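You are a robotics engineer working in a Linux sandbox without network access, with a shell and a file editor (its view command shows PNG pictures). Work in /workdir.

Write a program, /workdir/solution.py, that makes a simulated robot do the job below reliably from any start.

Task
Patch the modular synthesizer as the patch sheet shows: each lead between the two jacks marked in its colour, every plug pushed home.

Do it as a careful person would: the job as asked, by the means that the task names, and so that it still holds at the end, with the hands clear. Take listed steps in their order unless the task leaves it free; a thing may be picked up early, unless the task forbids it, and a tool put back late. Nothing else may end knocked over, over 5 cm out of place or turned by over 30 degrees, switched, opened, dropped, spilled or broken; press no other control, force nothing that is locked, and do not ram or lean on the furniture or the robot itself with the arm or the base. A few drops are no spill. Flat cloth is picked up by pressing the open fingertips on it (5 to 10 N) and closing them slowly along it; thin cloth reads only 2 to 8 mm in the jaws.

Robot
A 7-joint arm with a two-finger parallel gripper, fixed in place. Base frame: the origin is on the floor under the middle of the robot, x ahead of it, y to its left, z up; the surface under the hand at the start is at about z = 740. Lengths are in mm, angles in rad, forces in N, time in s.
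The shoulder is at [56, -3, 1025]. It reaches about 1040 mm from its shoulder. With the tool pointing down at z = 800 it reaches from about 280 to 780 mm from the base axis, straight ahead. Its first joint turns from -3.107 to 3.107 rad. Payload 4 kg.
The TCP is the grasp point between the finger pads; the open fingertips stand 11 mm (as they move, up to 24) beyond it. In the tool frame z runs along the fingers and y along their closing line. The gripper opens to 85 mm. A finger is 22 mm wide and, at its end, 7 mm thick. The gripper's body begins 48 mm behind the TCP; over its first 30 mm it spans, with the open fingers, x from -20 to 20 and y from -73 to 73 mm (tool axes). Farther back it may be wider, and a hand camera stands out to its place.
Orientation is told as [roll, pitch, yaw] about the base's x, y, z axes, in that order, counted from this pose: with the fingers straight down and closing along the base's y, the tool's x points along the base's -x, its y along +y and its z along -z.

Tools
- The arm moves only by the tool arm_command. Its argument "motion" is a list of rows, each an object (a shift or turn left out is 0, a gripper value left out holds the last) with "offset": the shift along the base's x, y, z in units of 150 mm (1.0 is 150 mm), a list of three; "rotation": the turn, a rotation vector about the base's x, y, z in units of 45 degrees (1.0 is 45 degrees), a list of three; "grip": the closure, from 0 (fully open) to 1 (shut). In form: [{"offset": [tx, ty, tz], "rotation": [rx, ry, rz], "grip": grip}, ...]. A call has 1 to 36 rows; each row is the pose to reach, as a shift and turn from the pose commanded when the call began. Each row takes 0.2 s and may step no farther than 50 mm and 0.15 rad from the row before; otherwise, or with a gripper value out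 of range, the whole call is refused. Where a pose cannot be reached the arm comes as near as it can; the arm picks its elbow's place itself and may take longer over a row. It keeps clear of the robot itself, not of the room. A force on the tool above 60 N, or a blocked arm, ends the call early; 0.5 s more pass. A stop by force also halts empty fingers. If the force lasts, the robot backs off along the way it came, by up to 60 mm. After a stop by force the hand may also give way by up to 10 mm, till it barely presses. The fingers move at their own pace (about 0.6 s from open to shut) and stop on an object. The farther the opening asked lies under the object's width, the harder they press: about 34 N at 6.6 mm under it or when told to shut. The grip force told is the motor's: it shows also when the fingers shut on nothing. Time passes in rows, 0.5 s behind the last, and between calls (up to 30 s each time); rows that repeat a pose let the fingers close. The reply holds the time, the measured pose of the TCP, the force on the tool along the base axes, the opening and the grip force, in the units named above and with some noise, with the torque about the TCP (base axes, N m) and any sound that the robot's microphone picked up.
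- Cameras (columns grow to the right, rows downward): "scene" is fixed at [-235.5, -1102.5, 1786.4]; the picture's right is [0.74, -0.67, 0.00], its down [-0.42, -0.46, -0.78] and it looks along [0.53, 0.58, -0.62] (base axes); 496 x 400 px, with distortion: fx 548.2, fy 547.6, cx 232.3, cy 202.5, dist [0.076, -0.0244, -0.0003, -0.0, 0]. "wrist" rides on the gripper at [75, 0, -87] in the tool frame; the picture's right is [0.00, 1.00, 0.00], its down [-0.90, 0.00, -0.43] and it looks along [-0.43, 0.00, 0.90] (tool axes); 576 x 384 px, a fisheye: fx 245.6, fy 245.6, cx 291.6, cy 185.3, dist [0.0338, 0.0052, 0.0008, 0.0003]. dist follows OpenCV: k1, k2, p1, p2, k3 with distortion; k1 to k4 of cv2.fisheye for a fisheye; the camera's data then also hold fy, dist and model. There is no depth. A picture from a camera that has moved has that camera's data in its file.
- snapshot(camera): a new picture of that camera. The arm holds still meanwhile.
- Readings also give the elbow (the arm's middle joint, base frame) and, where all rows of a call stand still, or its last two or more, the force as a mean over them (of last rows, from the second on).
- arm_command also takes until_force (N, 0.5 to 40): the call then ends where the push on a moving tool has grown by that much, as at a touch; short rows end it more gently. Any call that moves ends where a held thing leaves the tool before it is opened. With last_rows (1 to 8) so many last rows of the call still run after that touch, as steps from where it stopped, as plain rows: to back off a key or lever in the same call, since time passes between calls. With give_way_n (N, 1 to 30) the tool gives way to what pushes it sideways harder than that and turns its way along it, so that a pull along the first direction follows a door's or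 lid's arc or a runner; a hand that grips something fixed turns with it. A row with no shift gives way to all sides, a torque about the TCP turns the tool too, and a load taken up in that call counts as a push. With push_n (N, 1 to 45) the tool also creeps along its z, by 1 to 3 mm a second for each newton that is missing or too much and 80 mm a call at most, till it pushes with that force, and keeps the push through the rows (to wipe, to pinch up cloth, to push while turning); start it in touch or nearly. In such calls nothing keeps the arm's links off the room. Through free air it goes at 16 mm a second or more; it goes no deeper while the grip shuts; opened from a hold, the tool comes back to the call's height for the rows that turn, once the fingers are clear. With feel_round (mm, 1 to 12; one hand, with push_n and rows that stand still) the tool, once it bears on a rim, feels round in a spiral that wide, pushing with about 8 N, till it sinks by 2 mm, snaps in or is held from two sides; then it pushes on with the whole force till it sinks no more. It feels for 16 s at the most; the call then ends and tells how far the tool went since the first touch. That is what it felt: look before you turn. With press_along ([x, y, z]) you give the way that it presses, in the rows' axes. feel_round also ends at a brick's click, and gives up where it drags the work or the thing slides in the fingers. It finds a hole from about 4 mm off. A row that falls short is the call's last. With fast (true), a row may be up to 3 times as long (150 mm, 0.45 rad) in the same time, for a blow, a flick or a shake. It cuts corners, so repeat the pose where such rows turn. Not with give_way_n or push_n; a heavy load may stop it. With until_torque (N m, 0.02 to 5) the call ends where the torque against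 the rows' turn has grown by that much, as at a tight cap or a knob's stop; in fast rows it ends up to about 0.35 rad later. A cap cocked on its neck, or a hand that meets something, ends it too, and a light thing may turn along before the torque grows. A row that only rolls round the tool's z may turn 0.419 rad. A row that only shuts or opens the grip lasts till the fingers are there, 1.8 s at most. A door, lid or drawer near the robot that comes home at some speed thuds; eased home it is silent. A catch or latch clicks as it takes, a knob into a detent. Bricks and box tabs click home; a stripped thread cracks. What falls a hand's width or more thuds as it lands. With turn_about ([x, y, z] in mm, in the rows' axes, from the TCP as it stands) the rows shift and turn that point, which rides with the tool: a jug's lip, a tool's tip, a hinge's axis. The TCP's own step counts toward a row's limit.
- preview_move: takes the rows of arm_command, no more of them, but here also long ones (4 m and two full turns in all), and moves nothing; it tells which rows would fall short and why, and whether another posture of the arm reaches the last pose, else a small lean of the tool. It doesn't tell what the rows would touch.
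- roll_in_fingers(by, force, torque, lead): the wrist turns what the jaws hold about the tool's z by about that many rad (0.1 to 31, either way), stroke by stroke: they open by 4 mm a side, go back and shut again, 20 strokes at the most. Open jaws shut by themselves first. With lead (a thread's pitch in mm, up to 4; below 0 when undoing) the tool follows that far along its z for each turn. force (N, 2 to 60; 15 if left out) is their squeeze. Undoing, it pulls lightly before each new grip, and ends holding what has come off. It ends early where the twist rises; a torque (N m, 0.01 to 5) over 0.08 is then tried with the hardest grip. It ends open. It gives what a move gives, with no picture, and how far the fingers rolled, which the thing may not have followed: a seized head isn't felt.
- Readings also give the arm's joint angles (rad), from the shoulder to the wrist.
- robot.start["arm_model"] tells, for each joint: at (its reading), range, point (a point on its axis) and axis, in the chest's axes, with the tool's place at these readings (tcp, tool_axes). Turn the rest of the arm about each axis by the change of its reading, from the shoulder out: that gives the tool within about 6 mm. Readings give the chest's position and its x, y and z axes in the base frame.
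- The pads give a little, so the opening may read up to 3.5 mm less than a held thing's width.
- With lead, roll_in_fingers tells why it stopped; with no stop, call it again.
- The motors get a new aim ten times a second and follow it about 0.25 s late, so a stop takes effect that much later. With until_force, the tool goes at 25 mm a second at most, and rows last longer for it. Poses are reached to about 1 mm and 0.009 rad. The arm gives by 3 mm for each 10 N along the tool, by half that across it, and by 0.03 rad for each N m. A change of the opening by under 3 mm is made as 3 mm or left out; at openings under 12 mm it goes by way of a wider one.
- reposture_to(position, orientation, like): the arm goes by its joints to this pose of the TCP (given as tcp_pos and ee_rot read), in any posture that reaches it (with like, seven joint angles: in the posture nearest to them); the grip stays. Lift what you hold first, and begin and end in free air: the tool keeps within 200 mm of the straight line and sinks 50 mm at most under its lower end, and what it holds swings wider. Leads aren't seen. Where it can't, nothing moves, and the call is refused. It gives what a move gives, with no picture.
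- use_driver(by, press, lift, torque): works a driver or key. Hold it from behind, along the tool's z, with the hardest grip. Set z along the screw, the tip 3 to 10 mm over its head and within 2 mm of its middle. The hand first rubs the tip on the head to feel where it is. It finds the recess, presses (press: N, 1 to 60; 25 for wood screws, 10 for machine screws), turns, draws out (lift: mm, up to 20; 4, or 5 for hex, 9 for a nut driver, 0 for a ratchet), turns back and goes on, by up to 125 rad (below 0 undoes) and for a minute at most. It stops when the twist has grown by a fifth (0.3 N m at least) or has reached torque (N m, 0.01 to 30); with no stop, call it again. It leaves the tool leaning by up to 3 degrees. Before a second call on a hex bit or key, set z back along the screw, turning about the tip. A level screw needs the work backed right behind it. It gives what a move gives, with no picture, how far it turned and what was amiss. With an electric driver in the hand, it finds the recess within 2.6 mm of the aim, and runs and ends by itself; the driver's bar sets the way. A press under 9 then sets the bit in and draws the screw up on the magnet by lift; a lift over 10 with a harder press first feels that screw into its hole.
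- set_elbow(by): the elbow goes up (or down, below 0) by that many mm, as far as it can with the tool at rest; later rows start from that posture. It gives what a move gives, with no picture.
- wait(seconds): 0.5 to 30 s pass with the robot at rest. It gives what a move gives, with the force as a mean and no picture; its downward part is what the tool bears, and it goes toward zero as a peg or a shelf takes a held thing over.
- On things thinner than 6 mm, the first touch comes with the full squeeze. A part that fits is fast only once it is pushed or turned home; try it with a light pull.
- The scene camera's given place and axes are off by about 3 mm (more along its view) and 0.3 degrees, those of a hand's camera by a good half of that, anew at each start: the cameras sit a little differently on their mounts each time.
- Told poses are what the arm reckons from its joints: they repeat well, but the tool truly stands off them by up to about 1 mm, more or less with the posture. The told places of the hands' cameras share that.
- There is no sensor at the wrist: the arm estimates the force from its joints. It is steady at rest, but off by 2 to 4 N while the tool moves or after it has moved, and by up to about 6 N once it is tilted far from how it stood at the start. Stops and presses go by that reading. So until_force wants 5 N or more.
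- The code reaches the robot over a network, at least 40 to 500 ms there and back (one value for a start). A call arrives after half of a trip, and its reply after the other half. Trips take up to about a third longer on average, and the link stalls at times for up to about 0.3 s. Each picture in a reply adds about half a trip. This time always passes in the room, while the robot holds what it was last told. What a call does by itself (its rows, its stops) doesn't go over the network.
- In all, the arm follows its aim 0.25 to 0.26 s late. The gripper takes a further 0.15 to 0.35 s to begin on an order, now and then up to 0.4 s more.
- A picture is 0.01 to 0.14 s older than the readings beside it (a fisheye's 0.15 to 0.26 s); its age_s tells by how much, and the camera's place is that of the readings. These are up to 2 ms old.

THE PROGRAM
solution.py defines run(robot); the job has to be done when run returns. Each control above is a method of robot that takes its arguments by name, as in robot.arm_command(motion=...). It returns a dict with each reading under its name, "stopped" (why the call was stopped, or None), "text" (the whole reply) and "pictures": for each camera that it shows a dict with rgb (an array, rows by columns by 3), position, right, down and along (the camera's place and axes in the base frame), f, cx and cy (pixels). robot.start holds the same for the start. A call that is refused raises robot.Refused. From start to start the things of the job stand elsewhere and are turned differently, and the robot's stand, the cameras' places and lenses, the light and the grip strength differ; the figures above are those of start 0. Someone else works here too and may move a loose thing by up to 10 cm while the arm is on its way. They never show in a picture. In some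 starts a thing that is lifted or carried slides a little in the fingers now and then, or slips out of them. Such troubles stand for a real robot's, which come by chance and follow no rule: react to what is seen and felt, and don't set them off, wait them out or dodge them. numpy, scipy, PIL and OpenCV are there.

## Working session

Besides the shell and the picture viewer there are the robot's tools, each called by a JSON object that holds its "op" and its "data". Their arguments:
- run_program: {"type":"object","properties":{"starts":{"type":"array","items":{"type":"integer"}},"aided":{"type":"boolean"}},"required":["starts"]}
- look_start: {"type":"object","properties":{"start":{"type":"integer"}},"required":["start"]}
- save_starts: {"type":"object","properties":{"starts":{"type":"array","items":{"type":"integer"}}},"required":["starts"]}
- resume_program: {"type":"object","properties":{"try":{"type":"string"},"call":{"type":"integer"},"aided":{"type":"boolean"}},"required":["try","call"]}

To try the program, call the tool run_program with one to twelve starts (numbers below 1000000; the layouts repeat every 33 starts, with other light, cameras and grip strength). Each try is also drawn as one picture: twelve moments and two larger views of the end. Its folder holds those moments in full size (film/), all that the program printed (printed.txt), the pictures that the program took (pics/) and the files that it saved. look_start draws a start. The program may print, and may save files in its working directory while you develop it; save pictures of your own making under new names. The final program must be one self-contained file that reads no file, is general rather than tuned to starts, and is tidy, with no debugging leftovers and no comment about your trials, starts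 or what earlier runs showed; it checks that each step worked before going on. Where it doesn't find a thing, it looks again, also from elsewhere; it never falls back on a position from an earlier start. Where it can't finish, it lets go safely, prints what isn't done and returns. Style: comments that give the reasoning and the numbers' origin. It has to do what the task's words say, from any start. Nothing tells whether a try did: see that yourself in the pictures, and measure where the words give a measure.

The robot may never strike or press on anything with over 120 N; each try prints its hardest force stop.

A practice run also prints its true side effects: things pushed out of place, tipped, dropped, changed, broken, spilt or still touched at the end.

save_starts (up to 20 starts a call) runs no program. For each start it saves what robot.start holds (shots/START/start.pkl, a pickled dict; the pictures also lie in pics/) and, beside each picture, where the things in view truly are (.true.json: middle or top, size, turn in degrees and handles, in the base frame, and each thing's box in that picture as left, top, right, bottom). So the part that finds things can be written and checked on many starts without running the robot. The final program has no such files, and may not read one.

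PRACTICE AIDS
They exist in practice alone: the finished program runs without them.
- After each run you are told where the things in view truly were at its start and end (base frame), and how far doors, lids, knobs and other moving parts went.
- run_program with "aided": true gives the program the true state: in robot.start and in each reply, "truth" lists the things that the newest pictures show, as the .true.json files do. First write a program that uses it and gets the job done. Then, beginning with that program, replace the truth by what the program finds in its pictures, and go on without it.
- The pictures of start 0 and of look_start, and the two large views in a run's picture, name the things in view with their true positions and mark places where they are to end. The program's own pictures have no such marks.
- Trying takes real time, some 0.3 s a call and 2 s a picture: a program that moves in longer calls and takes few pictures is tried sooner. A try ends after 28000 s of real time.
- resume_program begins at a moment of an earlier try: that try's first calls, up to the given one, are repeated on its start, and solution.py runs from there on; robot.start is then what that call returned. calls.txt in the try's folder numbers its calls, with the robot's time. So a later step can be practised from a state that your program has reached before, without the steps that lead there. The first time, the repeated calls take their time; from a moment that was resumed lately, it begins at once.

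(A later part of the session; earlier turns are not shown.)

{"op": "run_program", "data": {"starts": [332,400,403,406,409,412,415,418,421,424,427,431]}}

```text
start 332: the program ran to its end; ended at 1100 s after 466 calls; force stops 0; side effects: none; picture: runs/028_start332/film.png
truly, at the start (base frame, mm): red synthesizer lead middle [626.0, -179.0, 750.0]; red mini jack plug middle [718.0, -262.0, 753.0], turned -139.0 degrees; red mini jack plug middle [695.0, -282.0, 753.0], turned -139.0 degrees; orange synthesizer lead middle [177.0, -669.0, 750.0]; orange mini jack plug middle [279.0, -739.0, 753.0], turned -132.0 degrees; orange mini jack plug middle [259.0, -762.0, 753.0], turned -131.0 degrees; blue synthesizer lead middle [254.0, -582.0, 750.0]; blue mini jack plug middle [356.0, -652.0, 753.0], turned -132.0 degrees; blue mini jack plug middle [336.0, -675.0, 753.0], turned -131.0 degrees; purple synthesizer lead middle [216.0, -626.0, 750.0]; purple mini jack plug middle [317.0, -696.0, 753.0], turned -132.0 degrees; purple mini jack plug middle [297.0, -718.0, 753.0], turned -131.0 degrees; yellow synthesizer lead middle [670.0, -141.0, 750.0]; yellow mini jack plug middle [762.0, -224.0, 753.0], turned -139.0 degrees; yellow mini jack plug middle [739.0, -244.0, 753.0], turned -139.0 degrees; green synthesizer lead middle [292.0, -539.0, 750.0]
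truly, at the end (base frame, mm): red synthesizer lead middle [523.0, -247.0, 788.0]; red mini jack plug middle [567.0, -354.0, 810.0], turned -136.0 degrees; red mini jack plug middle [613.0, -310.0, 844.0], turned -136.0 degrees; orange synthesizer lead middle [400.0, -366.0, 800.0]; orange mini jack plug middle [459.0, -458.0, 844.0], turned -136.0 degrees; orange mini jack plug middle [490.0, -429.0, 844.0], turned -135.0 degrees; blue synthesizer lead middle [426.0, -336.0, 778.0]; blue mini jack plug middle [475.0, -444.0, 810.0], turned -136.0 degrees; blue mini jack plug middle [536.0, -384.0, 810.0], turned -136.0 degrees; purple synthesizer lead middle [390.0, -384.0, 788.0]; purple mini jack plug middle [429.0, -488.0, 844.0], turned -136.0 degrees; purple mini jack plug middle [505.0, -414.0, 810.0], turned -135.0 degrees; yellow synthesizer lead middle [475.0, -293.0, 807.0]; yellow mini jack plug middle [520.0, -399.0, 844.0], turned -135.0 degrees; yellow mini jack plug middle [582.0, -340.0, 844.0], turned -135.0 degrees; green synthesizer lead middle [366.0, -393.0, 777.0]
blue lead, jack 6 from the left: the blue plug has left the fingers
All 14 plugs are home.

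start 400: the program ran to its end; ended at 1020 s after 469 calls; force stops 0; side effects: none; picture: runs/028_start400/film.png
truly, at the start (base frame, mm): red synthesizer lead middle [487.0, -123.0, 750.0]; red mini jack plug middle [584.0, -199.0, 753.0], turned -135.0 degrees; red mini jack plug middle [563.0, -220.0, 753.0], turned -135.0 degrees; orange synthesizer lead middle [13.0, -567.0, 750.0]; orange mini jack plug middle [112.0, -641.0, 753.0], turned -134.0 degrees; orange mini jack plug middle [91.0, -662.0, 753.0], turned -134.0 degrees; blue synthesizer lead middle [93.0, -483.0, 750.0]; blue mini jack plug middle [192.0, -557.0, 753.0], turned -134.0 degrees; blue mini jack plug middle [172.0, -579.0, 753.0], turned -134.0 degrees; purple synthesizer lead middle [53.0, -525.0, 750.0]; purple mini jack plug middle [152.0, -599.0, 753.0], turned -134.0 degrees; purple mini jack plug middle [132.0, -620.0, 753.0], turned -134.0 degrees; yellow synthesizer lead middle [528.0, -82.0, 750.0]; yellow mini jack plug middle [625.0, -158.0, 753.0], turned -135.0 degrees; yellow mini jack plug middle [604.0, -179.0, 753.0], turned -135.0 degrees; green synthesizer lead middle [133.0, -441.0, 750.0]
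truly, at the end (base frame, mm): red synthesizer lead middle [353.0, -170.0, 786.0]; red mini jack plug middle [410.0, -264.0, 810.0], turned -132.0 degrees; red mini jack plug middle [453.0, -217.0, 844.0], turned -132.0 degrees; orange synthesizer lead middle [247.0, -287.0, 797.0]; orange mini jack plug middle [310.0, -375.0, 844.0], turned -132.0 degrees; orange mini jack plug middle [338.0, -343.0, 844.0], turned -132.0 degrees; blue synthesizer lead middle [269.0, -254.0, 778.0]; blue mini jack plug middle [324.0, -359.0, 810.0], turned -133.0 degrees; blue mini jack plug middle [381.0, -296.0, 810.0], turned -132.0 degrees; purple synthesizer lead middle [235.0, -305.0, 788.0]; purple mini jack plug middle [281.0, -406.0, 844.0], turned -133.0 degrees; purple mini jack plug middle [352.0, -327.0, 810.0], turned -132.0 degrees; yellow synthesizer lead middle [317.0, -208.0, 805.0]; yellow mini jack plug middle [367.0, -312.0, 844.0], turned -133.0 degrees; yellow mini jack plug middle [424.0, -248.0, 844.0], turned -132.0 degrees; green synthesizer lead middle [194.0, -331.0, 778.0]
All 14 plugs are home.

start 403: the program ran to its end; ended at 958 s after 439 calls; force stops 0; side effects: none; picture: runs/028_start403/film.png
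truly, at the start (base frame, mm): red synthesizer lead middle [481.0, 207.0, 750.0]; red mini jack plug middle [604.0, 222.0, 753.0], turned -90.0 degrees; red mini jack plug middle [604.0, 192.0, 753.0], turned -90.0 degrees; orange synthesizer lead middle [461.0, -444.0, 750.0]; orange mini jack plug middle [584.0, -427.0, 753.0], turned -89.0 degrees; orange mini jack plug middle [584.0, -457.0, 753.0], turned -89.0 degrees; blue synthesizer lead middle [459.0, -328.0, 750.0]; blue mini jack plug middle [582.0, -311.0, 753.0], turned -89.0 degrees; blue mini jack plug middle [583.0, -341.0, 753.0], turned -89.0 degrees; purple synthesizer lead middle [461.0, -386.0, 750.0]; purple mini jack plug middle [583.0, -369.0, 753.0], turned -89.0 degrees; purple mini jack plug middle [583.0, -399.0, 753.0], turned -89.0 degrees; yellow synthesizer lead middle [481.0, 265.0, 750.0]; yellow mini jack plug middle [604.0, 280.0, 753.0], turned -90.0 degrees; yellow mini jack plug middle [604.0, 250.0, 753.0], turned -90.0 degrees; green synthesizer lead middle [459.0, -270.0, 750.0]
truly, at the end (base frame, mm): red synthesizer lead middle [413.0, 81.0, 788.0]; red mini jack plug middle [524.0, 47.0, 810.0], turned -85.0 degrees; red mini jack plug middle [518.0, 111.0, 844.0], turned -85.0 degrees; orange synthesizer lead middle [430.0, -88.0, 797.0]; orange mini jack plug middle [537.0, -101.0, 844.0], turned -85.0 degrees; orange mini jack plug middle [533.0, -59.0, 844.0], turned -84.0 degrees; blue synthesizer lead middle [420.0, -50.0, 778.0]; blue mini jack plug middle [535.0, -80.0, 810.0], turned -85.0 degrees; blue mini jack plug middle [527.0, 5.0, 810.0], turned -85.0 degrees; purple synthesizer lead middle [434.0, -109.0, 789.0]; purple mini jack plug middle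 [541.0, -144.0, 844.0], turned -85.0 degrees; purple mini jack plug middle [531.0, -38.0, 810.0], turned -84.0 degrees; yellow synthesizer lead middle [419.0, 13.0, 806.0]; yellow mini jack plug middle [529.0, -17.0, 844.0], turned -85.0 degrees; yellow mini jack plug middle [522.0, 68.0, 844.0], turned -85.0 degrees; green synthesizer lead middle [427.0, -159.0, 778.0]
All 14 plugs are home.

start 406: the program ran to its end; ended at 1180 s after 490 calls; force stops 0; side effects: none; picture: runs/028_start406/film.png
truly, at the start (base frame, mm): red synthesizer lead middle [493.0, -124.0, 750.0]; red mini jack plug middle [588.0, -204.0, 753.0], turned -137.0 degrees; red mini jack plug middle [566.0, -224.0, 753.0], turned -137.0 degrees; orange synthesizer lead middle [28.0, -582.0, 750.0]; orange mini jack plug middle [125.0, -658.0, 753.0], turned -135.0 degrees; orange mini jack plug middle [104.0, -679.0, 753.0], turned -135.0 degrees; blue synthesizer lead middle [110.0, -500.0, 750.0]; blue mini jack plug middle [207.0, -576.0, 753.0], turned -135.0 degrees; blue mini jack plug middle [186.0, -597.0, 753.0], turned -135.0 degrees; purple synthesizer lead middle [69.0, -541.0, 750.0]; purple mini jack plug middle [166.0, -617.0, 753.0], turned -135.0 degrees; purple mini jack plug middle [145.0, -638.0, 753.0], turned -135.0 degrees; yellow synthesizer lead middle [536.0, -85.0, 750.0]; yellow mini jack plug middle [630.0, -164.0, 753.0], turned -137.0 degrees; yellow mini jack plug middle [608.0, -185.0, 753.0], turned -137.0 degrees; green synthesizer lead middle [151.0, -459.0, 750.0]
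truly, at the end (base frame, mm): red synthesizer lead middle [382.0, -181.0, 790.0]; red mini jack plug middle [436.0, -282.0, 810.0], turned -133.0 degrees; red mini jack plug middle [480.0, -235.0, 844.0], turned -133.0 degrees; orange synthesizer lead middle [273.0, -302.0, 797.0]; orange mini jack plug middle [335.0, -391.0, 844.0], turned -133.0 degrees; orange mini jack plug middle [364.0, -360.0, 844.0], turned -132.0 degrees; blue synthesizer lead middle [295.0, -270.0, 778.0]; blue mini jack plug middle [349.0, -375.0, 810.0], turned -133.0 degrees; blue mini jack plug middle [407.0, -313.0, 810.0], turned -132.0 degrees; purple synthesizer lead middle [261.0, -321.0, 788.0]; purple mini jack plug middle [306.0, -422.0, 844.0], turned -133.0 degrees; purple mini jack plug middle [378.0, -344.0, 810.0], turned -132.0 degrees; yellow synthesizer lead middle [345.0, -220.0, 810.0]; yellow mini jack plug middle [393.0, -329.0, 844.0], turned -133.0 degrees; yellow mini jack plug middle [451.0, -266.0, 844.0], turned -133.0 degrees; green synthesizer lead middle [222.0, -344.0, 778.0]
All 14 plugs are home.

start 409: the program ran to its end; ended at 1079 s after 502 calls; force stops 0; side effects: none; picture: runs/028_start409/film.png
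truly, at the start (base frame, mm): red synthesizer lead middle [429.0, 251.0, 750.0]; red mini jack plug middle [552.0, 269.0, 753.0], turned -89.0 degrees; red mini jack plug middle [553.0, 239.0, 753.0], turned -89.0 degrees; orange synthesizer lead middle [431.0, -392.0, 750.0]; orange mini jack plug middle [554.0, -377.0, 753.0], turned -90.0 degrees; orange mini jack plug middle [554.0, -407.0, 753.0], turned -90.0 degrees; blue synthesizer lead middle [431.0, -276.0, 750.0]; blue mini jack plug middle [554.0, -261.0, 753.0], turned -90.0 degrees; blue mini jack plug middle [554.0, -291.0, 753.0], turned -90.0 degrees; purple synthesizer lead middle [431.0, -334.0, 750.0]; purple mini jack plug middle [554.0, -319.0, 753.0], turned -90.0 degrees; purple mini jack plug middle [554.0, -349.0, 753.0], turned -90.0 degrees; yellow synthesizer lead middle [428.0, 309.0, 750.0]; yellow mini jack plug middle [551.0, 327.0, 753.0], turned -89.0 degrees; yellow mini jack plug middle [551.0, 297.0, 753.0], turned -89.0 degrees; green synthesizer lead middle [431.0, -218.0, 750.0]
truly, at the end (base frame, mm): red synthesizer lead middle [387.0, 165.0, 788.0]; red mini jack plug middle [491.0, 113.0, 810.0], turned -95.0 degrees; red mini jack plug middle [497.0, 177.0, 844.0], turned -94.0 degrees; orange synthesizer lead middle [376.0, -6.0, 797.0]; orange mini jack plug middle [479.0, -35.0, 844.0], turned -95.0 degrees; orange mini jack plug middle [483.0, 7.0, 844.0], turned -94.0 degrees; blue synthesizer lead middle [374.0, 34.0, 778.0]; blue mini jack plug middle [481.0, -14.0, 810.0], turned -95.0 degrees; blue mini jack plug middle [488.0, 71.0, 810.0], turned -94.0 degrees; purple synthesizer lead middle [378.0, -26.0, 787.0]; purple mini jack plug middle [476.0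, -78.0, 844.0], turned -95.0 degrees; purple mini jack plug middle [485.0, 28.0, 810.0], turned -94.0 degrees; yellow synthesizer lead middle [381.0, 98.0, 809.0]; yellow mini jack plug middle [486.0, 50.0, 844.0], turned -94.0 degrees; yellow mini jack plug middle [493.0, 135.0, 844.0], turned -94.0 degrees; green synthesizer lead middle [362.0, -72.0, 778.0]
All 14 plugs are home.

start 412: the program ran to its end; ended at 976 s after 455 calls; force stops 0; side effects: none; picture: runs/028_start412/film.png
truly, at the start (base frame, mm): red synthesizer lead middle [264.0, 487.0, 750.0]; red mini jack plug middle [341.0, 584.0, 753.0], turned -45.0 degrees; red mini jack plug middle [362.0, 563.0, 753.0], turned -45.0 degrees; orange synthesizer lead middle [720.0, 32.0, 750.0]; orange mini jack plug middle [798.0, 128.0, 753.0], turned -46.0 degrees; orange mini jack plug middle [818.0, 106.0, 753.0], turned -46.0 degrees; blue synthesizer lead middle [639.0, 115.0, 750.0]; blue mini jack plug middle [717.0, 211.0, 753.0], turned -46.0 degrees; blue mini jack plug middle [738.0, 189.0, 753.0], turned -46.0 degrees; purple synthesizer lead middle [680.0, 73.0, 750.0]; purple mini jack plug middle [757.0, 169.0, 753.0], turned -46.0 degrees; purple mini jack plug middle [778.0, 148.0, 753.0], turned -46.0 degrees; yellow synthesizer lead middle [223.0, 528.0, 750.0]; yellow mini jack plug middle [300.0, 625.0, 753.0], turned -45.0 degrees; yellow mini jack plug middle [321.0, 604.0, 753.0], turned -45.0 degrees; green synthesizer lead middle [599.0, 157.0, 750.0]
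truly, at the end (base frame, mm): red synthesizer lead middle [319.0, 394.0, 789.0]; red mini jack plug middle [423.0, 443.0, 810.0], turned -44.0 degrees; red mini jack plug middle [377.0, 487.0, 844.0], turned -44.0 degrees; orange synthesizer lead middle [443.0, 280.0, 797.0]; orange mini jack plug middle [532.0, 341.0, 844.0], turned -43.0 degrees; orange mini jack plug middle [501.0, 370.0, 844.0], turned -43.0 degrees; blue synthesizer lead middle [411.0, 302.0, 778.0]; blue mini jack plug middle [517.0, 356.0, 810.0], turned -43.0 degrees; blue mini jack plug middle [455.0, 414.0, 810.0], turned -43.0 degrees; purple synthesizer lead middle [461.0, 268.0, 788.0]; purple mini jack plug middle [563.0, 312.0, 844.0], turned -43.0 degrees; purple mini jack plug middle [486.0, 385.0, 810.0], turned -43.0 degrees; yellow synthesizer lead middle [365.0, 353.0, 804.0]; yellow mini jack plug middle [470.0, 400.0, 844.0], turned -43.0 degrees; yellow mini jack plug middle [408.0, 458.0, 844.0], turned -43.0 degrees; green synthesizer lead middle [488.0, 226.0, 778.0]
red lead, jack 1 from the left: stopped in row 8: the held thing left the tool; the commanded pose is now the measured one
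All 14 plugs are home.

start 415: the program ran to its end; ended at 1190 s after 541 calls; force stops 0; side effects: none; picture: runs/028_start415/film.png
truly, at the start (base frame, mm): red synthesizer lead middle [479.0, -115.0, 750.0]; red mini jack plug middle [570.0, -199.0, 753.0], turned -140.0 degrees; orange synthesizer lead middle [28.0, -582.0, 750.0]; orange mini jack plug middle [125.0, -658.0, 753.0], turned -135.0 degrees; orange mini jack plug middle [104.0, -679.0, 753.0], turned -135.0 degrees; blue synthesizer lead middle [110.0, -500.0, 750.0]; blue mini jack plug middle [207.0, -576.0, 753.0], turned -135.0 degrees; blue mini jack plug middle [186.0, -597.0, 753.0], turned -135.0 degrees; purple synthesizer lead middle [69.0, -541.0, 750.0]; purple mini jack plug middle [166.0, -617.0, 753.0], turned -135.0 degrees; purple mini jack plug middle [145.0, -638.0, 753.0], turned -135.0 degrees; yellow synthesizer lead middle [524.0, -78.0, 750.0]; yellow mini jack plug middle [614.0, -161.0, 753.0], turned -140.0 degrees; yellow mini jack plug middle [591.0, -181.0, 753.0], turned -140.0 degrees; green synthesizer lead middle [151.0, -459.0, 750.0]; green mini jack plug middle [248.0, -535.0, 753.0], turned -135.0 degrees
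truly, at the end (base frame, mm): red synthesizer lead middle [363.0, -164.0, 787.0]; red mini jack plug middle [415.0, -264.0, 810.0], turned -134.0 degrees; red mini jack plug middle [460.0, -218.0, 844.0], turned -134.0 degrees; orange synthesizer lead middle [251.0, -282.0, 797.0]; orange mini jack plug middle [311.0, -371.0, 844.0], turned -134.0 degrees; orange mini jack plug middle [341.0, -341.0, 844.0], turned -133.0 degrees; blue synthesizer lead middle [276.0, -248.0, 777.0]; blue mini jack plug middle [326.0, -356.0, 810.0], turned -134.0 degrees; blue mini jack plug middle [385.0, -295.0, 810.0], turned -134.0 degrees; purple synthesizer lead middle [239.0, -300.0, 787.0]; purple mini jack plug middle [282.0, -402.0, 844.0], turned -134.0 degrees; purple mini jack plug middle [356.0, -326.0, 810.0], turned -133.0 degrees; yellow synthesizer lead middle [317.0, -213.0, 809.0]; yellow mini jack plug middle [371.0, -310.0, 844.0], turned -134.0 degrees; yellow mini jack plug middle [430.0, -249.0, 844.0], turned -134.0 degrees; green synthesizer lead middle [199.0, -323.0, 778.0]
yellow lead, jack 7 from the left: stopped in row 6: the held thing left the tool; the commanded pose is now the measured one
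All 14 plugs are home.

start 418: the program ran to its end; ended at 979 s after 464 calls; force stops 0; side effects: none; picture: runs/028_start418/film.png
truly, at the start (base frame, mm): red synthesizer lead middle [422.0, 350.0, 750.0]; red mini jack plug middle [546.0, 361.0, 753.0], turned -92.0 degrees; red mini jack plug middle [545.0, 331.0, 753.0], turned -92.0 degrees; orange synthesizer lead middle [431.0, -292.0, 750.0]; orange mini jack plug middle [554.0, -277.0, 753.0], turned -90.0 degrees; orange mini jack plug middle [554.0, -307.0, 753.0], turned -90.0 degrees; blue synthesizer lead middle [431.0, -176.0, 750.0]; blue mini jack plug middle [554.0, -161.0, 753.0], turned -90.0 degrees; blue mini jack plug middle [554.0, -191.0, 753.0], turned -90.0 degrees; purple synthesizer lead middle [431.0, -234.0, 750.0]; purple mini jack plug middle [554.0, -219.0, 753.0], turned -90.0 degrees; purple mini jack plug middle [554.0, -249.0, 753.0], turned -90.0 degrees; yellow synthesizer lead middle [424.0, 408.0, 750.0]; yellow mini jack plug middle [547.0, 419.0, 753.0], turned -92.0 degrees; yellow mini jack plug middle [546.0, 389.0, 753.0], turned -92.0 degrees; green synthesizer lead middle [431.0, -118.0, 750.0]
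truly, at the end (base frame, mm): red synthesizer lead middle [398.0, 249.0, 788.0]; red mini jack plug middle [505.0, 268.0, 844.0], turned -91.0 degrees; orange synthesizer lead middle [396.0, 80.0, 797.0]; orange mini jack plug middle [502.0, 55.0, 844.0], turned -91.0 degrees; orange mini jack plug middle [502.0, 97.0, 844.0], turned -90.0 degrees; blue synthesizer lead middle [392.0, 120.0, 777.0]; blue mini jack plug middle [502.0, 76.0, 810.0], turned -91.0 degrees; blue mini jack plug middle [503.0, 161.0, 810.0], turned -90.0 degrees; purple synthesizer lead middle [400.0, 58.0, 787.0]; purple mini jack plug middle [501.0, 12.0, 844.0], turned -91.0 degrees; purple mini jack plug middle [503.0, 118.0, 810.0], turned -90.0 degrees; yellow synthesizer lead middle [398.0, 187.0, 805.0]; yellow mini jack plug middle [503.0, 140.0, 844.0], turned -92.0 degrees; yellow mini jack plug middle [505.0, 225.0, 844.0], turned -91.0 degrees; green synthesizer lead middle [386.0, 12.0, 778.0]; green mini jack plug middle [500.0, -9.0, 810.0], turned -91.0 degrees
pink lead, jack 2 from the left: stopped in row 5: the held thing left the tool; the commanded pose is now the measured one
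All 14 plugs are home.

start 421: the program ran to its end; ended at 1005 s after 460 calls; force stops 0; side effects: none; picture: runs/028_start421/film.png
truly, at the start (base frame, mm): red synthesizer lead middle [487.0, -123.0, 750.0]; red mini jack plug middle [584.0, -199.0, 753.0], turned -135.0 degrees; red mini jack plug middle [563.0, -220.0, 753.0], turned -135.0 degrees; orange synthesizer lead middle [33.0, -576.0, 750.0]; orange mini jack plug middle [126.0, -658.0, 753.0], turned -138.0 degrees; orange mini jack plug middle [103.0, -678.0, 753.0], turned -138.0 degrees; blue synthesizer lead middle [120.0, -499.0, 750.0]; blue mini jack plug middle [212.0, -581.0, 753.0], turned -138.0 degrees; blue mini jack plug middle [190.0, -601.0, 753.0], turned -138.0 degrees; purple synthesizer lead middle [77.0, -538.0, 750.0]; purple mini jack plug middle [169.0, -620.0, 753.0], turned -138.0 degrees; purple mini jack plug middle [147.0, -640.0, 753.0], turned -138.0 degrees; yellow synthesizer lead middle [528.0, -82.0, 750.0]; yellow mini jack plug middle [625.0, -158.0, 753.0], turned -135.0 degrees; yellow mini jack plug middle [604.0, -179.0, 753.0], turned -135.0 degrees; green synthesizer lead middle [163.0, -461.0, 750.0]
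truly, at the end (base frame, mm): red synthesizer lead middle [376.0, -169.0, 788.0]; red mini jack plug middle [426.0, -271.0, 810.0], turned -138.0 degrees; red mini jack plug middle [471.0, -226.0, 844.0], turned -135.0 degrees; orange synthesizer lead middle [259.0, -286.0, 798.0]; orange mini jack plug middle [320.0, -376.0, 844.0], turned -136.0 degrees; orange mini jack plug middle [350.0, -346.0, 844.0], turned -135.0 degrees; blue synthesizer lead middle [287.0, -252.0, 777.0]; blue mini jack plug middle [335.0, -361.0, 810.0], turned -136.0 degrees; blue mini jack plug middle [395.0, -301.0, 810.0], turned -135.0 degrees; purple synthesizer lead middle [248.0, -302.0, 789.0]; purple mini jack plug middle [289.0, -406.0, 844.0], turned -136.0 degrees; purple mini jack plug middle [365.0, -331.0, 810.0], turned -135.0 degrees; yellow synthesizer lead middle [335.0, -210.0, 806.0]; yellow mini jack plug middle [380.0, -316.0, 844.0], turned -135.0 degrees; yellow mini jack plug middle [441.0, -256.0, 844.0], turned -135.0 degrees; green synthesizer lead middle [205.0, -328.0, 778.0]
All 14 plugs are home.

start 424: the program ran to its end; ended at 1185 s after 541 calls; force stops 0; side effects: none; picture: runs/028_start424/film.png
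truly, at the start (base frame, mm): red synthesizer lead middle [557.0, -123.0, 750.0]; red mini jack plug middle [655.0, -199.0, 753.0], turned -135.0 degrees; red mini jack plug middle [634.0, -220.0, 753.0], turned -135.0 degrees; orange synthesizer lead middle [105.0, -591.0, 750.0]; orange mini jack plug middle [205.0, -664.0, 753.0], turned -133.0 degrees; orange mini jack plug middle [184.0, -686.0, 753.0], turned -133.0 degrees; blue synthesizer lead middle [185.0, -506.0, 750.0]; blue mini jack plug middle [284.0, -579.0, 753.0], turned -133.0 degrees; blue mini jack plug middle [264.0, -601.0, 753.0], turned -133.0 degrees; purple synthesizer lead middle [145.0, -549.0, 750.0]; purple mini jack plug middle [245.0, -622.0, 753.0], turned -133.0 degrees; purple mini jack plug middle [224.0, -643.0, 753.0], turned -133.0 degrees; yellow synthesizer lead middle [599.0, -82.0, 750.0]; yellow mini jack plug middle [696.0, -158.0, 753.0], turned -135.0 degrees; yellow mini jack plug middle [675.0, -179.0, 753.0], turned -135.0 degrees; green synthesizer lead middle [224.0, -464.0, 750.0]
truly, at the end (base frame, mm): red synthesizer lead middle [442.0, -196.0, 787.0]; red mini jack plug middle [502.0, -279.0, 810.0], turned -135.0 degrees; red mini jack plug middle [548.0, -234.0, 844.0], turned -135.0 degrees; orange synthesizer lead middle [340.0, -292.0, 797.0]; orange mini jack plug middle [396.0, -384.0, 844.0], turned -135.0 degrees; orange mini jack plug middle [427.0, -354.0, 844.0], turned -134.0 degrees; blue synthesizer lead middle [364.0, -260.0, 777.0]; blue mini jack plug middle [412.0, -369.0, 810.0], turned -135.0 degrees; blue mini jack plug middle [472.0, -309.0, 810.0], turned -135.0 degrees; purple synthesizer lead middle [326.0, -310.0, 787.0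]; purple mini jack plug middle [366.0, -414.0, 844.0], turned -135.0 degrees; purple mini jack plug middle [442.0, -339.0, 810.0], turned -135.0 degrees; yellow synthesizer lead middle [410.0, -220.0, 805.0]; yellow mini jack plug middle [457.0, -324.0, 844.0], turned -136.0 degrees; yellow mini jack plug middle [517.0, -264.0, 844.0], turned -135.0 degrees; green synthesizer lead middle [285.0, -333.0, 778.0]
pink lead, jack 5 from the left: no way to take a loose pink plug
All 14 plugs are home.

start 427: the program ran to its end; ended at 1150 s after 485 calls; force stops 0; side effects: none; picture: runs/028_start427/film.png
truly, at the start (base frame, mm): red synthesizer lead middle [381.0, 7.0, 750.0]; red mini jack plug middle [504.0, 22.0, 753.0], turned -90.0 degrees; red mini jack plug middle [504.0, -8.0, 753.0], turned -90.0 degrees; orange synthesizer lead middle [385.0, -630.0, 750.0]; orange mini jack plug middle [509.0, -625.0, 753.0], turned -95.0 degrees; orange mini jack plug middle [506.0, -655.0, 753.0], turned -95.0 degrees; blue synthesizer lead middle [395.0, -514.0, 750.0]; blue mini jack plug middle [518.0, -509.0, 753.0], turned -95.0 degrees; blue mini jack plug middle [516.0, -539.0, 753.0], turned -95.0 degrees; purple synthesizer lead middle [390.0, -572.0, 750.0]; purple mini jack plug middle [514.0, -567.0, 753.0], turned -95.0 degrees; purple mini jack plug middle [511.0, -597.0, 753.0], turned -95.0 degrees; yellow synthesizer lead middle [381.0, 65.0, 750.0]; yellow mini jack plug middle [504.0, 80.0, 753.0], turned -90.0 degrees; yellow mini jack plug middle [504.0, 50.0, 753.0], turned -90.0 degrees; green synthesizer lead middle [400.0, -457.0, 750.0]
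truly, at the end (base frame, mm): red synthesizer lead middle [349.0, -80.0, 788.0]; red mini jack plug middle [456.0, -126.0, 810.0], turned -92.0 degrees; red mini jack plug middle [458.0, -62.0, 844.0], turned -92.0 degrees; orange synthesizer lead middle [347.0, -249.0, 797.0]; orange mini jack plug middle [451.0, -275.0, 844.0], turned -92.0 degrees; orange mini jack plug middle [453.0, -233.0, 844.0], turned -91.0 degrees; blue synthesizer lead middle [342.0, -210.0, 778.0]; blue mini jack plug middle [452.0, -254.0, 810.0], turned -92.0 degrees; blue mini jack plug middle [455.0, -169.0, 810.0], turned -91.0 degrees; purple synthesizer lead middle [350.0, -270.0, 788.0]; purple mini jack plug middle [450.0, -318.0, 844.0], turned -92.0 degrees; purple mini jack plug middle [453.0, -212.0, 810.0], turned -91.0 degrees; yellow synthesizer lead middle [347.0, -146.0, 807.0]; yellow mini jack plug middle [454.0, -190.0, 844.0], turned -92.0 degrees; yellow mini jack plug middle [456.0, -105.0, 844.0], turned -92.0 degrees; green synthesizer lead middle [336.0, -322.0, 778.0]
All 14 plugs are home.

start 431: the program ran to its end; ended at 1099 s after 469 calls; force stops 0; side effects: none; picture: runs/028_start431/film.png
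truly, at the start (base frame, mm): red synthesizer lead middle [626.0, -179.0, 750.0]; red mini jack plug middle [718.0, -262.0, 753.0], turned -139.0 degrees; red mini jack plug middle [695.0, -282.0, 753.0], turned -139.0 degrees; orange synthesizer lead middle [177.0, -669.0, 750.0]; orange mini jack plug middle [279.0, -739.0, 753.0], turned -132.0 degrees; orange mini jack plug middle [259.0, -762.0, 753.0], turned -131.0 degrees; blue synthesizer lead middle [254.0, -582.0, 750.0]; blue mini jack plug middle [356.0, -652.0, 753.0], turned -132.0 degrees; blue mini jack plug middle [336.0, -675.0, 753.0], turned -131.0 degrees; purple synthesizer lead middle [216.0, -626.0, 750.0]; purple mini jack plug middle [317.0, -696.0, 753.0], turned -132.0 degrees; purple mini jack plug middle [297.0, -718.0, 753.0], turned -131.0 degrees; yellow synthesizer lead middle [670.0, -141.0, 750.0]; yellow mini jack plug middle [762.0, -224.0, 753.0], turned -139.0 degrees; yellow mini jack plug middle [739.0, -244.0, 753.0], turned -139.0 degrees; green synthesizer lead middle [292.0, -539.0, 750.0]
truly, at the end (base frame, mm): red synthesizer lead middle [520.0, -248.0, 787.0]; red mini jack plug middle [566.0, -354.0, 810.0], turned -136.0 degrees; red mini jack plug middle [612.0, -309.0, 844.0], turned -136.0 degrees; orange synthesizer lead middle [401.0, -366.0, 797.0]; orange mini jack plug middle [459.0, -458.0, 844.0], turned -136.0 degrees; orange mini jack plug middle [489.0, -428.0, 844.0], turned -135.0 degrees; blue synthesizer lead middle [426.0, -335.0, 778.0]; blue mini jack plug middle [474.0, -443.0, 810.0], turned -136.0 degrees; blue mini jack plug middle [535.0, -384.0, 810.0], turned -135.0 degrees; purple synthesizer lead middle [387.0, -382.0, 791.0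]; purple mini jack plug middle [428.0, -488.0, 844.0], turned -136.0 degrees; purple mini jack plug middle [504.0, -413.0, 810.0], turned -135.0 degrees; yellow synthesizer lead middle [474.0, -294.0, 806.0]; yellow mini jack plug middle [520.0, -399.0, 844.0], turned -135.0 degrees; yellow mini jack plug middle [581.0, -339.0, 844.0], turned -136.0 degrees; green synthesizer lead middle [353.0, -402.0, 778.0]
All 14 plugs are home.
```

```bash
cd /workdir; ls -d runs/028_*; cmp solution.py <(cat solution.py) && md5sum solution.py; ls runs/028_*400*/pics | tail -8; ls runs/028_*400*
```

```text
runs/028_start332
runs/028_start400
runs/028_start403
runs/028_start406
runs/028_start409
runs/028_start412
runs/028_start415
runs/028_start418
runs/028_start421
runs/028_start424
runs/028_start427
runs/028_start431
761d71c4416ae47a95fb691a9592104c  solution.py
501_wrist.json
501_wrist.png
511_wrist.json
511_wrist.png
513_wrist.json
513_wrist.png
515_wrist.json
515_wrist.png
calls.txt
film
film.png
pics
printed.txt
solution.py
```

```bash
cd /workdir; for d in runs/028_*; do cmp solution.py $d/solution.py || echo DIFF $d; done
cat > /tmp/mont28.py <<'E'
import glob, os, cv2, numpy as np
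runs = sorted(glob.glob('runs/028_*'))
rows=[]
for r in runs:
    f = sorted(glob.glob(r+'/pics/*_wrist.png'), key=lambda p:int(os.path.basename(p).split('_')[0]))[-3:]
    ims=[cv2.imread(p) for p in f]
    mid=cv2.resize(ims[1][0:190,90:490],None,fx=2,fy=2,interpolation=cv2.INTER_CUBIC)
    a=cv2.resize(ims[0][10:130,200:380],(285,190),interpolation=cv2.INTER_CUBIC)
    b=cv2.resize(ims[2][10:130,200:380],(285,190),interpolation=cv2.INTER_CUBIC)
    side=np.vstack([a,b])
    row=np.hstack([mid,side])
    cv2.putText(row,r.split('start')[1],(5,25),cv2.FONT_HERSHEY_SIMPLEX,0.9,(0,0,0),4)
    cv2.putText(row,r.split('start')[1],(5,25),cv2.FONT_HERSHEY_SIMPLEX,0.9,(255,255,255),2)
    rows.append(row)
for k in range(0,12,3):
    cv2.imwrite(f'/tmp/m28_{k//3}.png',np.vstack(rows[k:k+3]))
E
python3 /tmp/mont28.py; ls /tmp/m28_*
```

```text
/tmp/m28_0.png
/tmp/m28_1.png
/tmp/m28_2.png
/tmp/m28_3.png
```

View /tmp/m28_0.png

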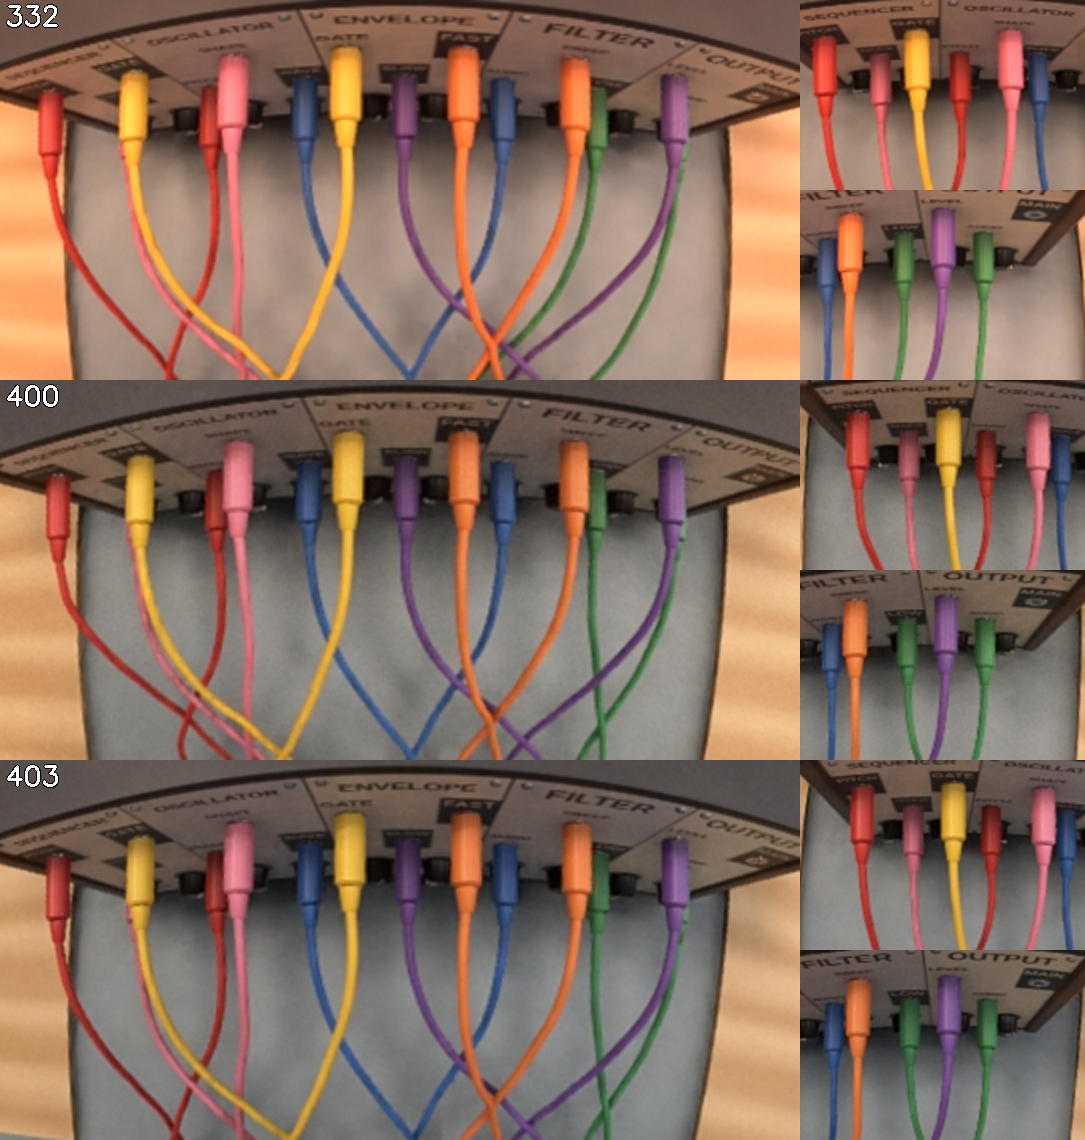

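View /tmp/m28_1.png

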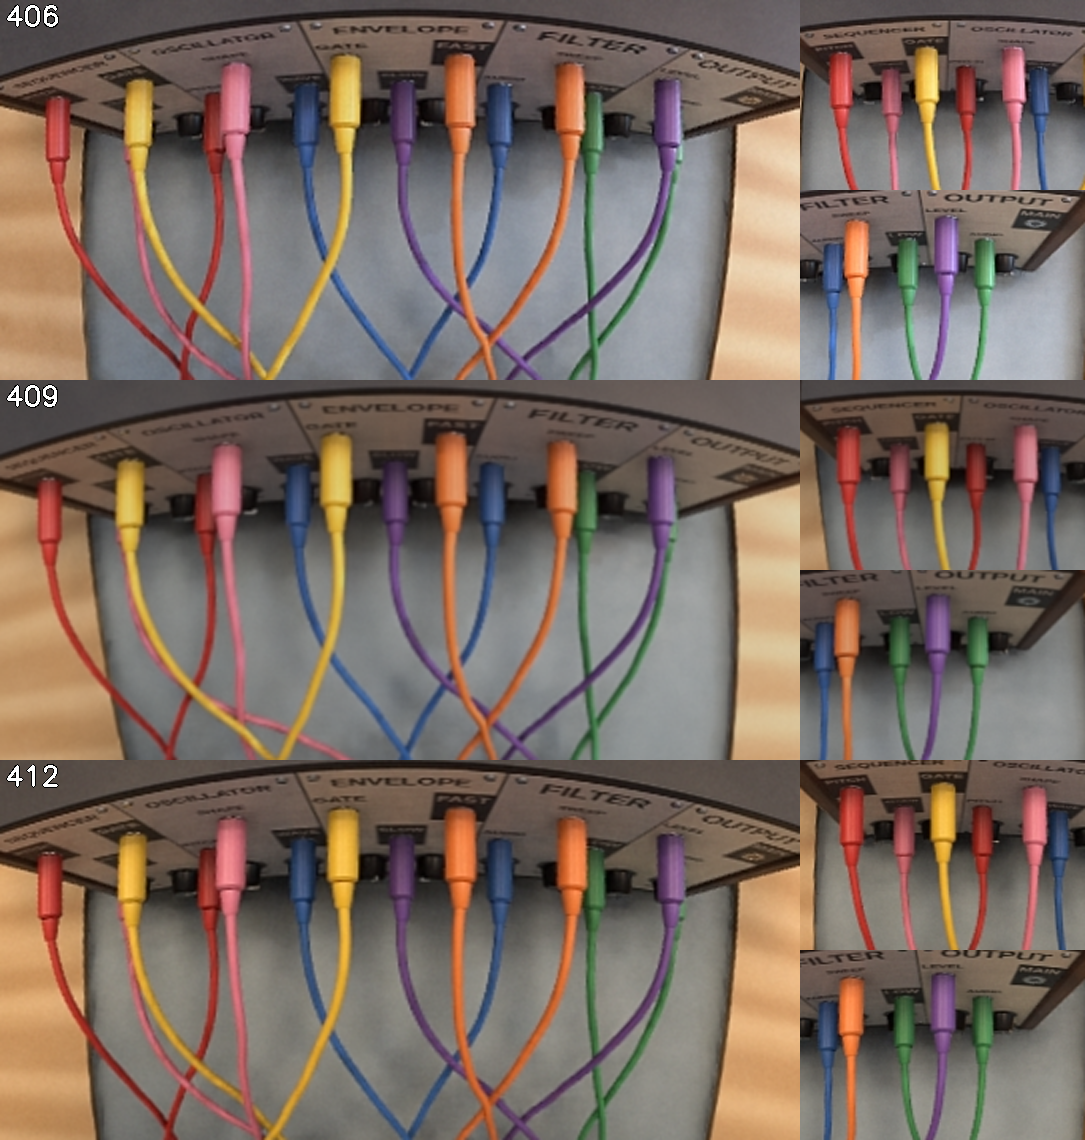

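View /tmp/m28_2.png

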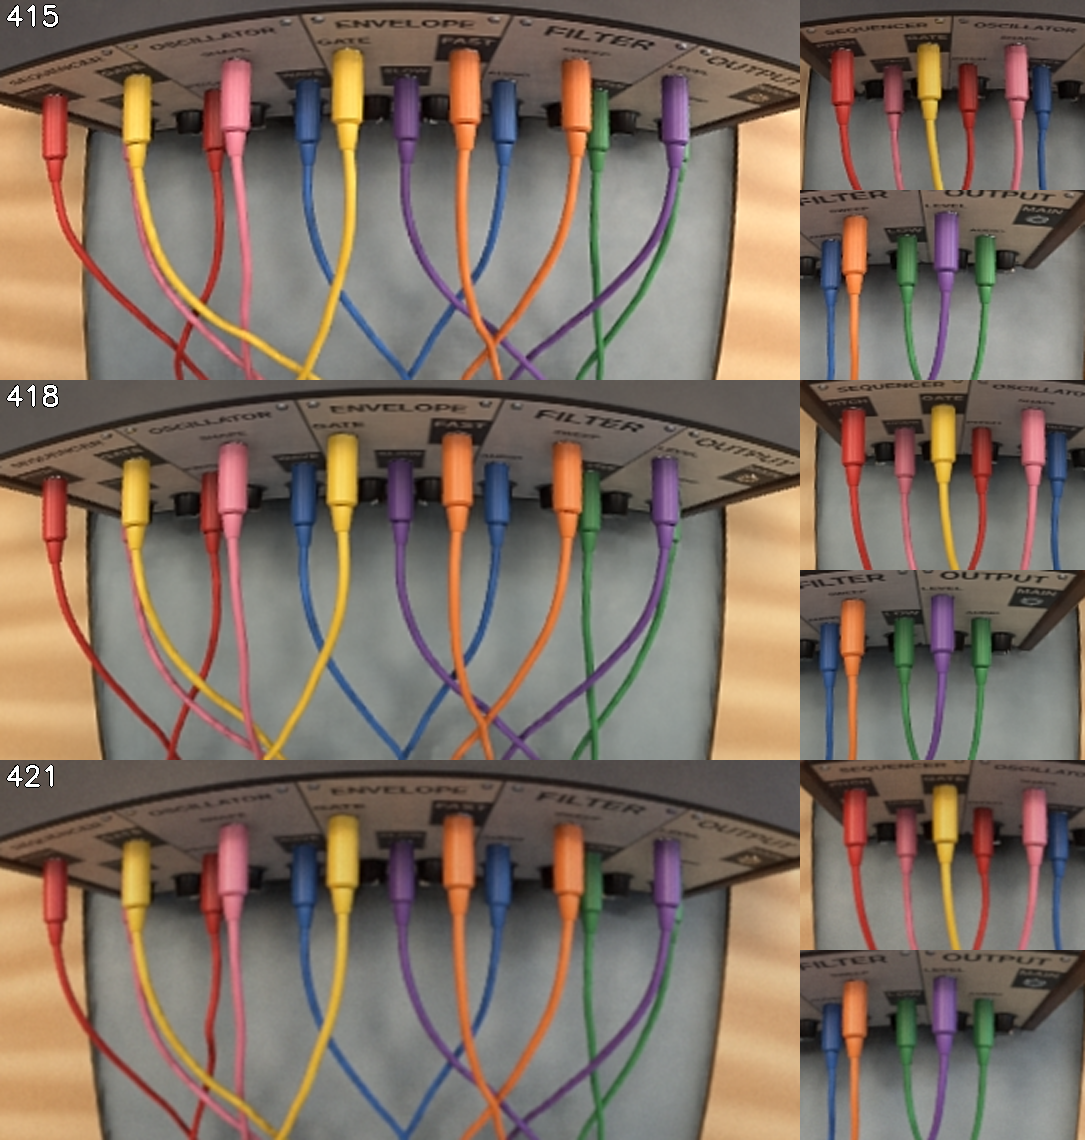

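View /tmp/m28_3.png

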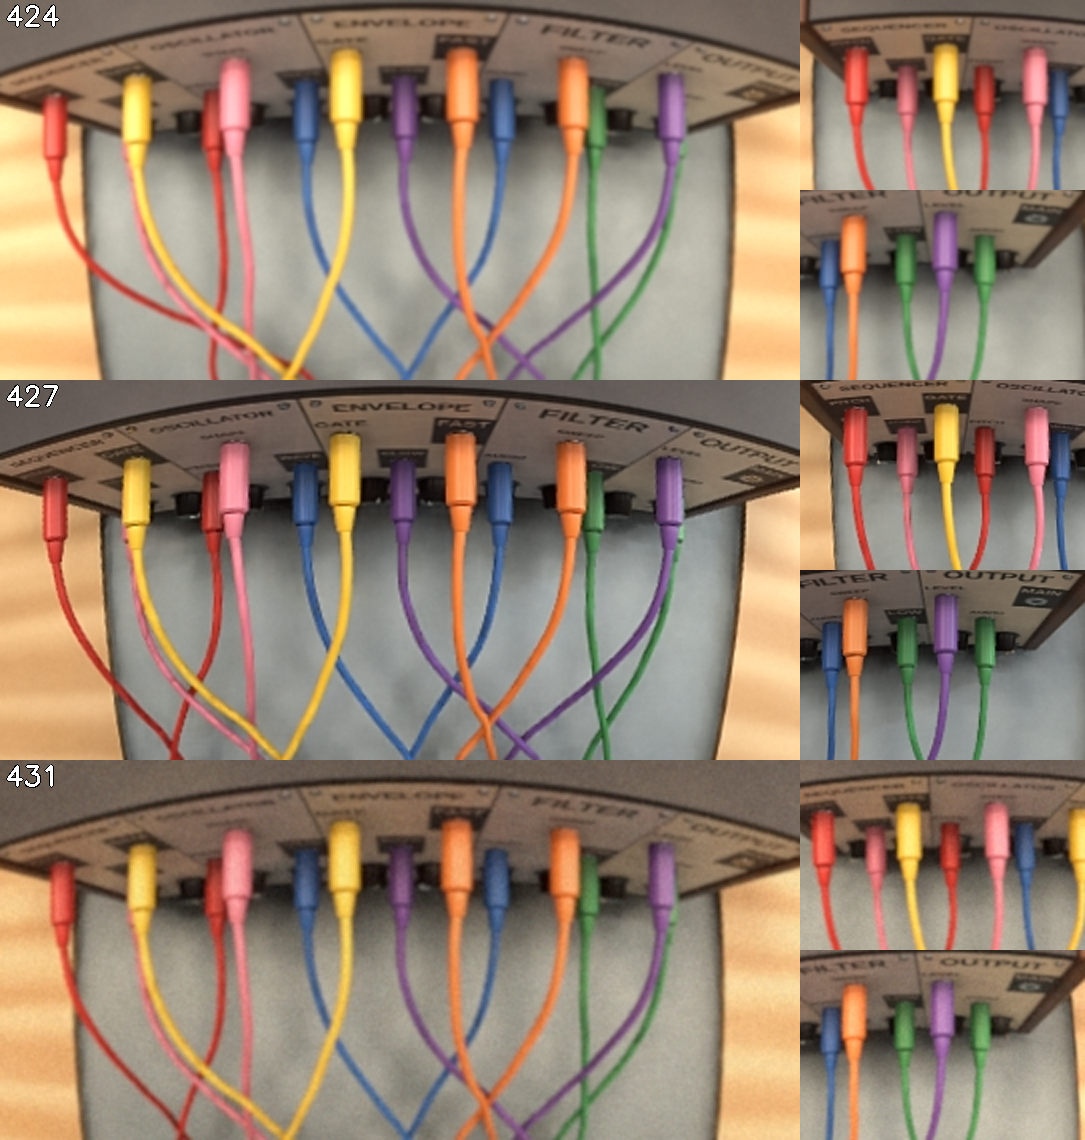

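```bash
cd /workdir; for d in runs/028_*; do echo "== $d"; cat $d/printed.txt | cut -c1-200; grep -ci "thud" $d/calls.txt; done; grep -n "open(\|np.load\|imread\|imwrite\|truth" solution.py | head
```

```text
== runs/028_start332
blue lead, jack 6 from the left: the blue plug has left the fingers
All 14 plugs are home.
0
== runs/028_start400
All 14 plugs are home.
0
== runs/028_start403
All 14 plugs are home.
0
== runs/028_start406
All 14 plugs are home.
0
== runs/028_start409
All 14 plugs are home.
0
== runs/028_start412
red lead, jack 1 from the left: stopped in row 8: the held thing left the tool; the commanded pose is now the measured one
All 14 plugs are home.
0
== runs/028_start415
yellow lead, jack 7 from the left: stopped in row 6: the held thing left the tool; the commanded pose is now the measured one
All 14 plugs are home.
0
== runs/028_start418
pink lead, jack 2 from the left: stopped in row 5: the held thing left the tool; the commanded pose is now the measured one
All 14 plugs are home.
0
== runs/028_start421
All 14 plugs are home.
0
== runs/028_start424
pink lead, jack 5 from the left: no way to take a loose pink plug
All 14 plugs are home.
0
== runs/028_start427
All 14 plugs are home.
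0
== runs/028_start431
All 14 plugs are home.
0
```

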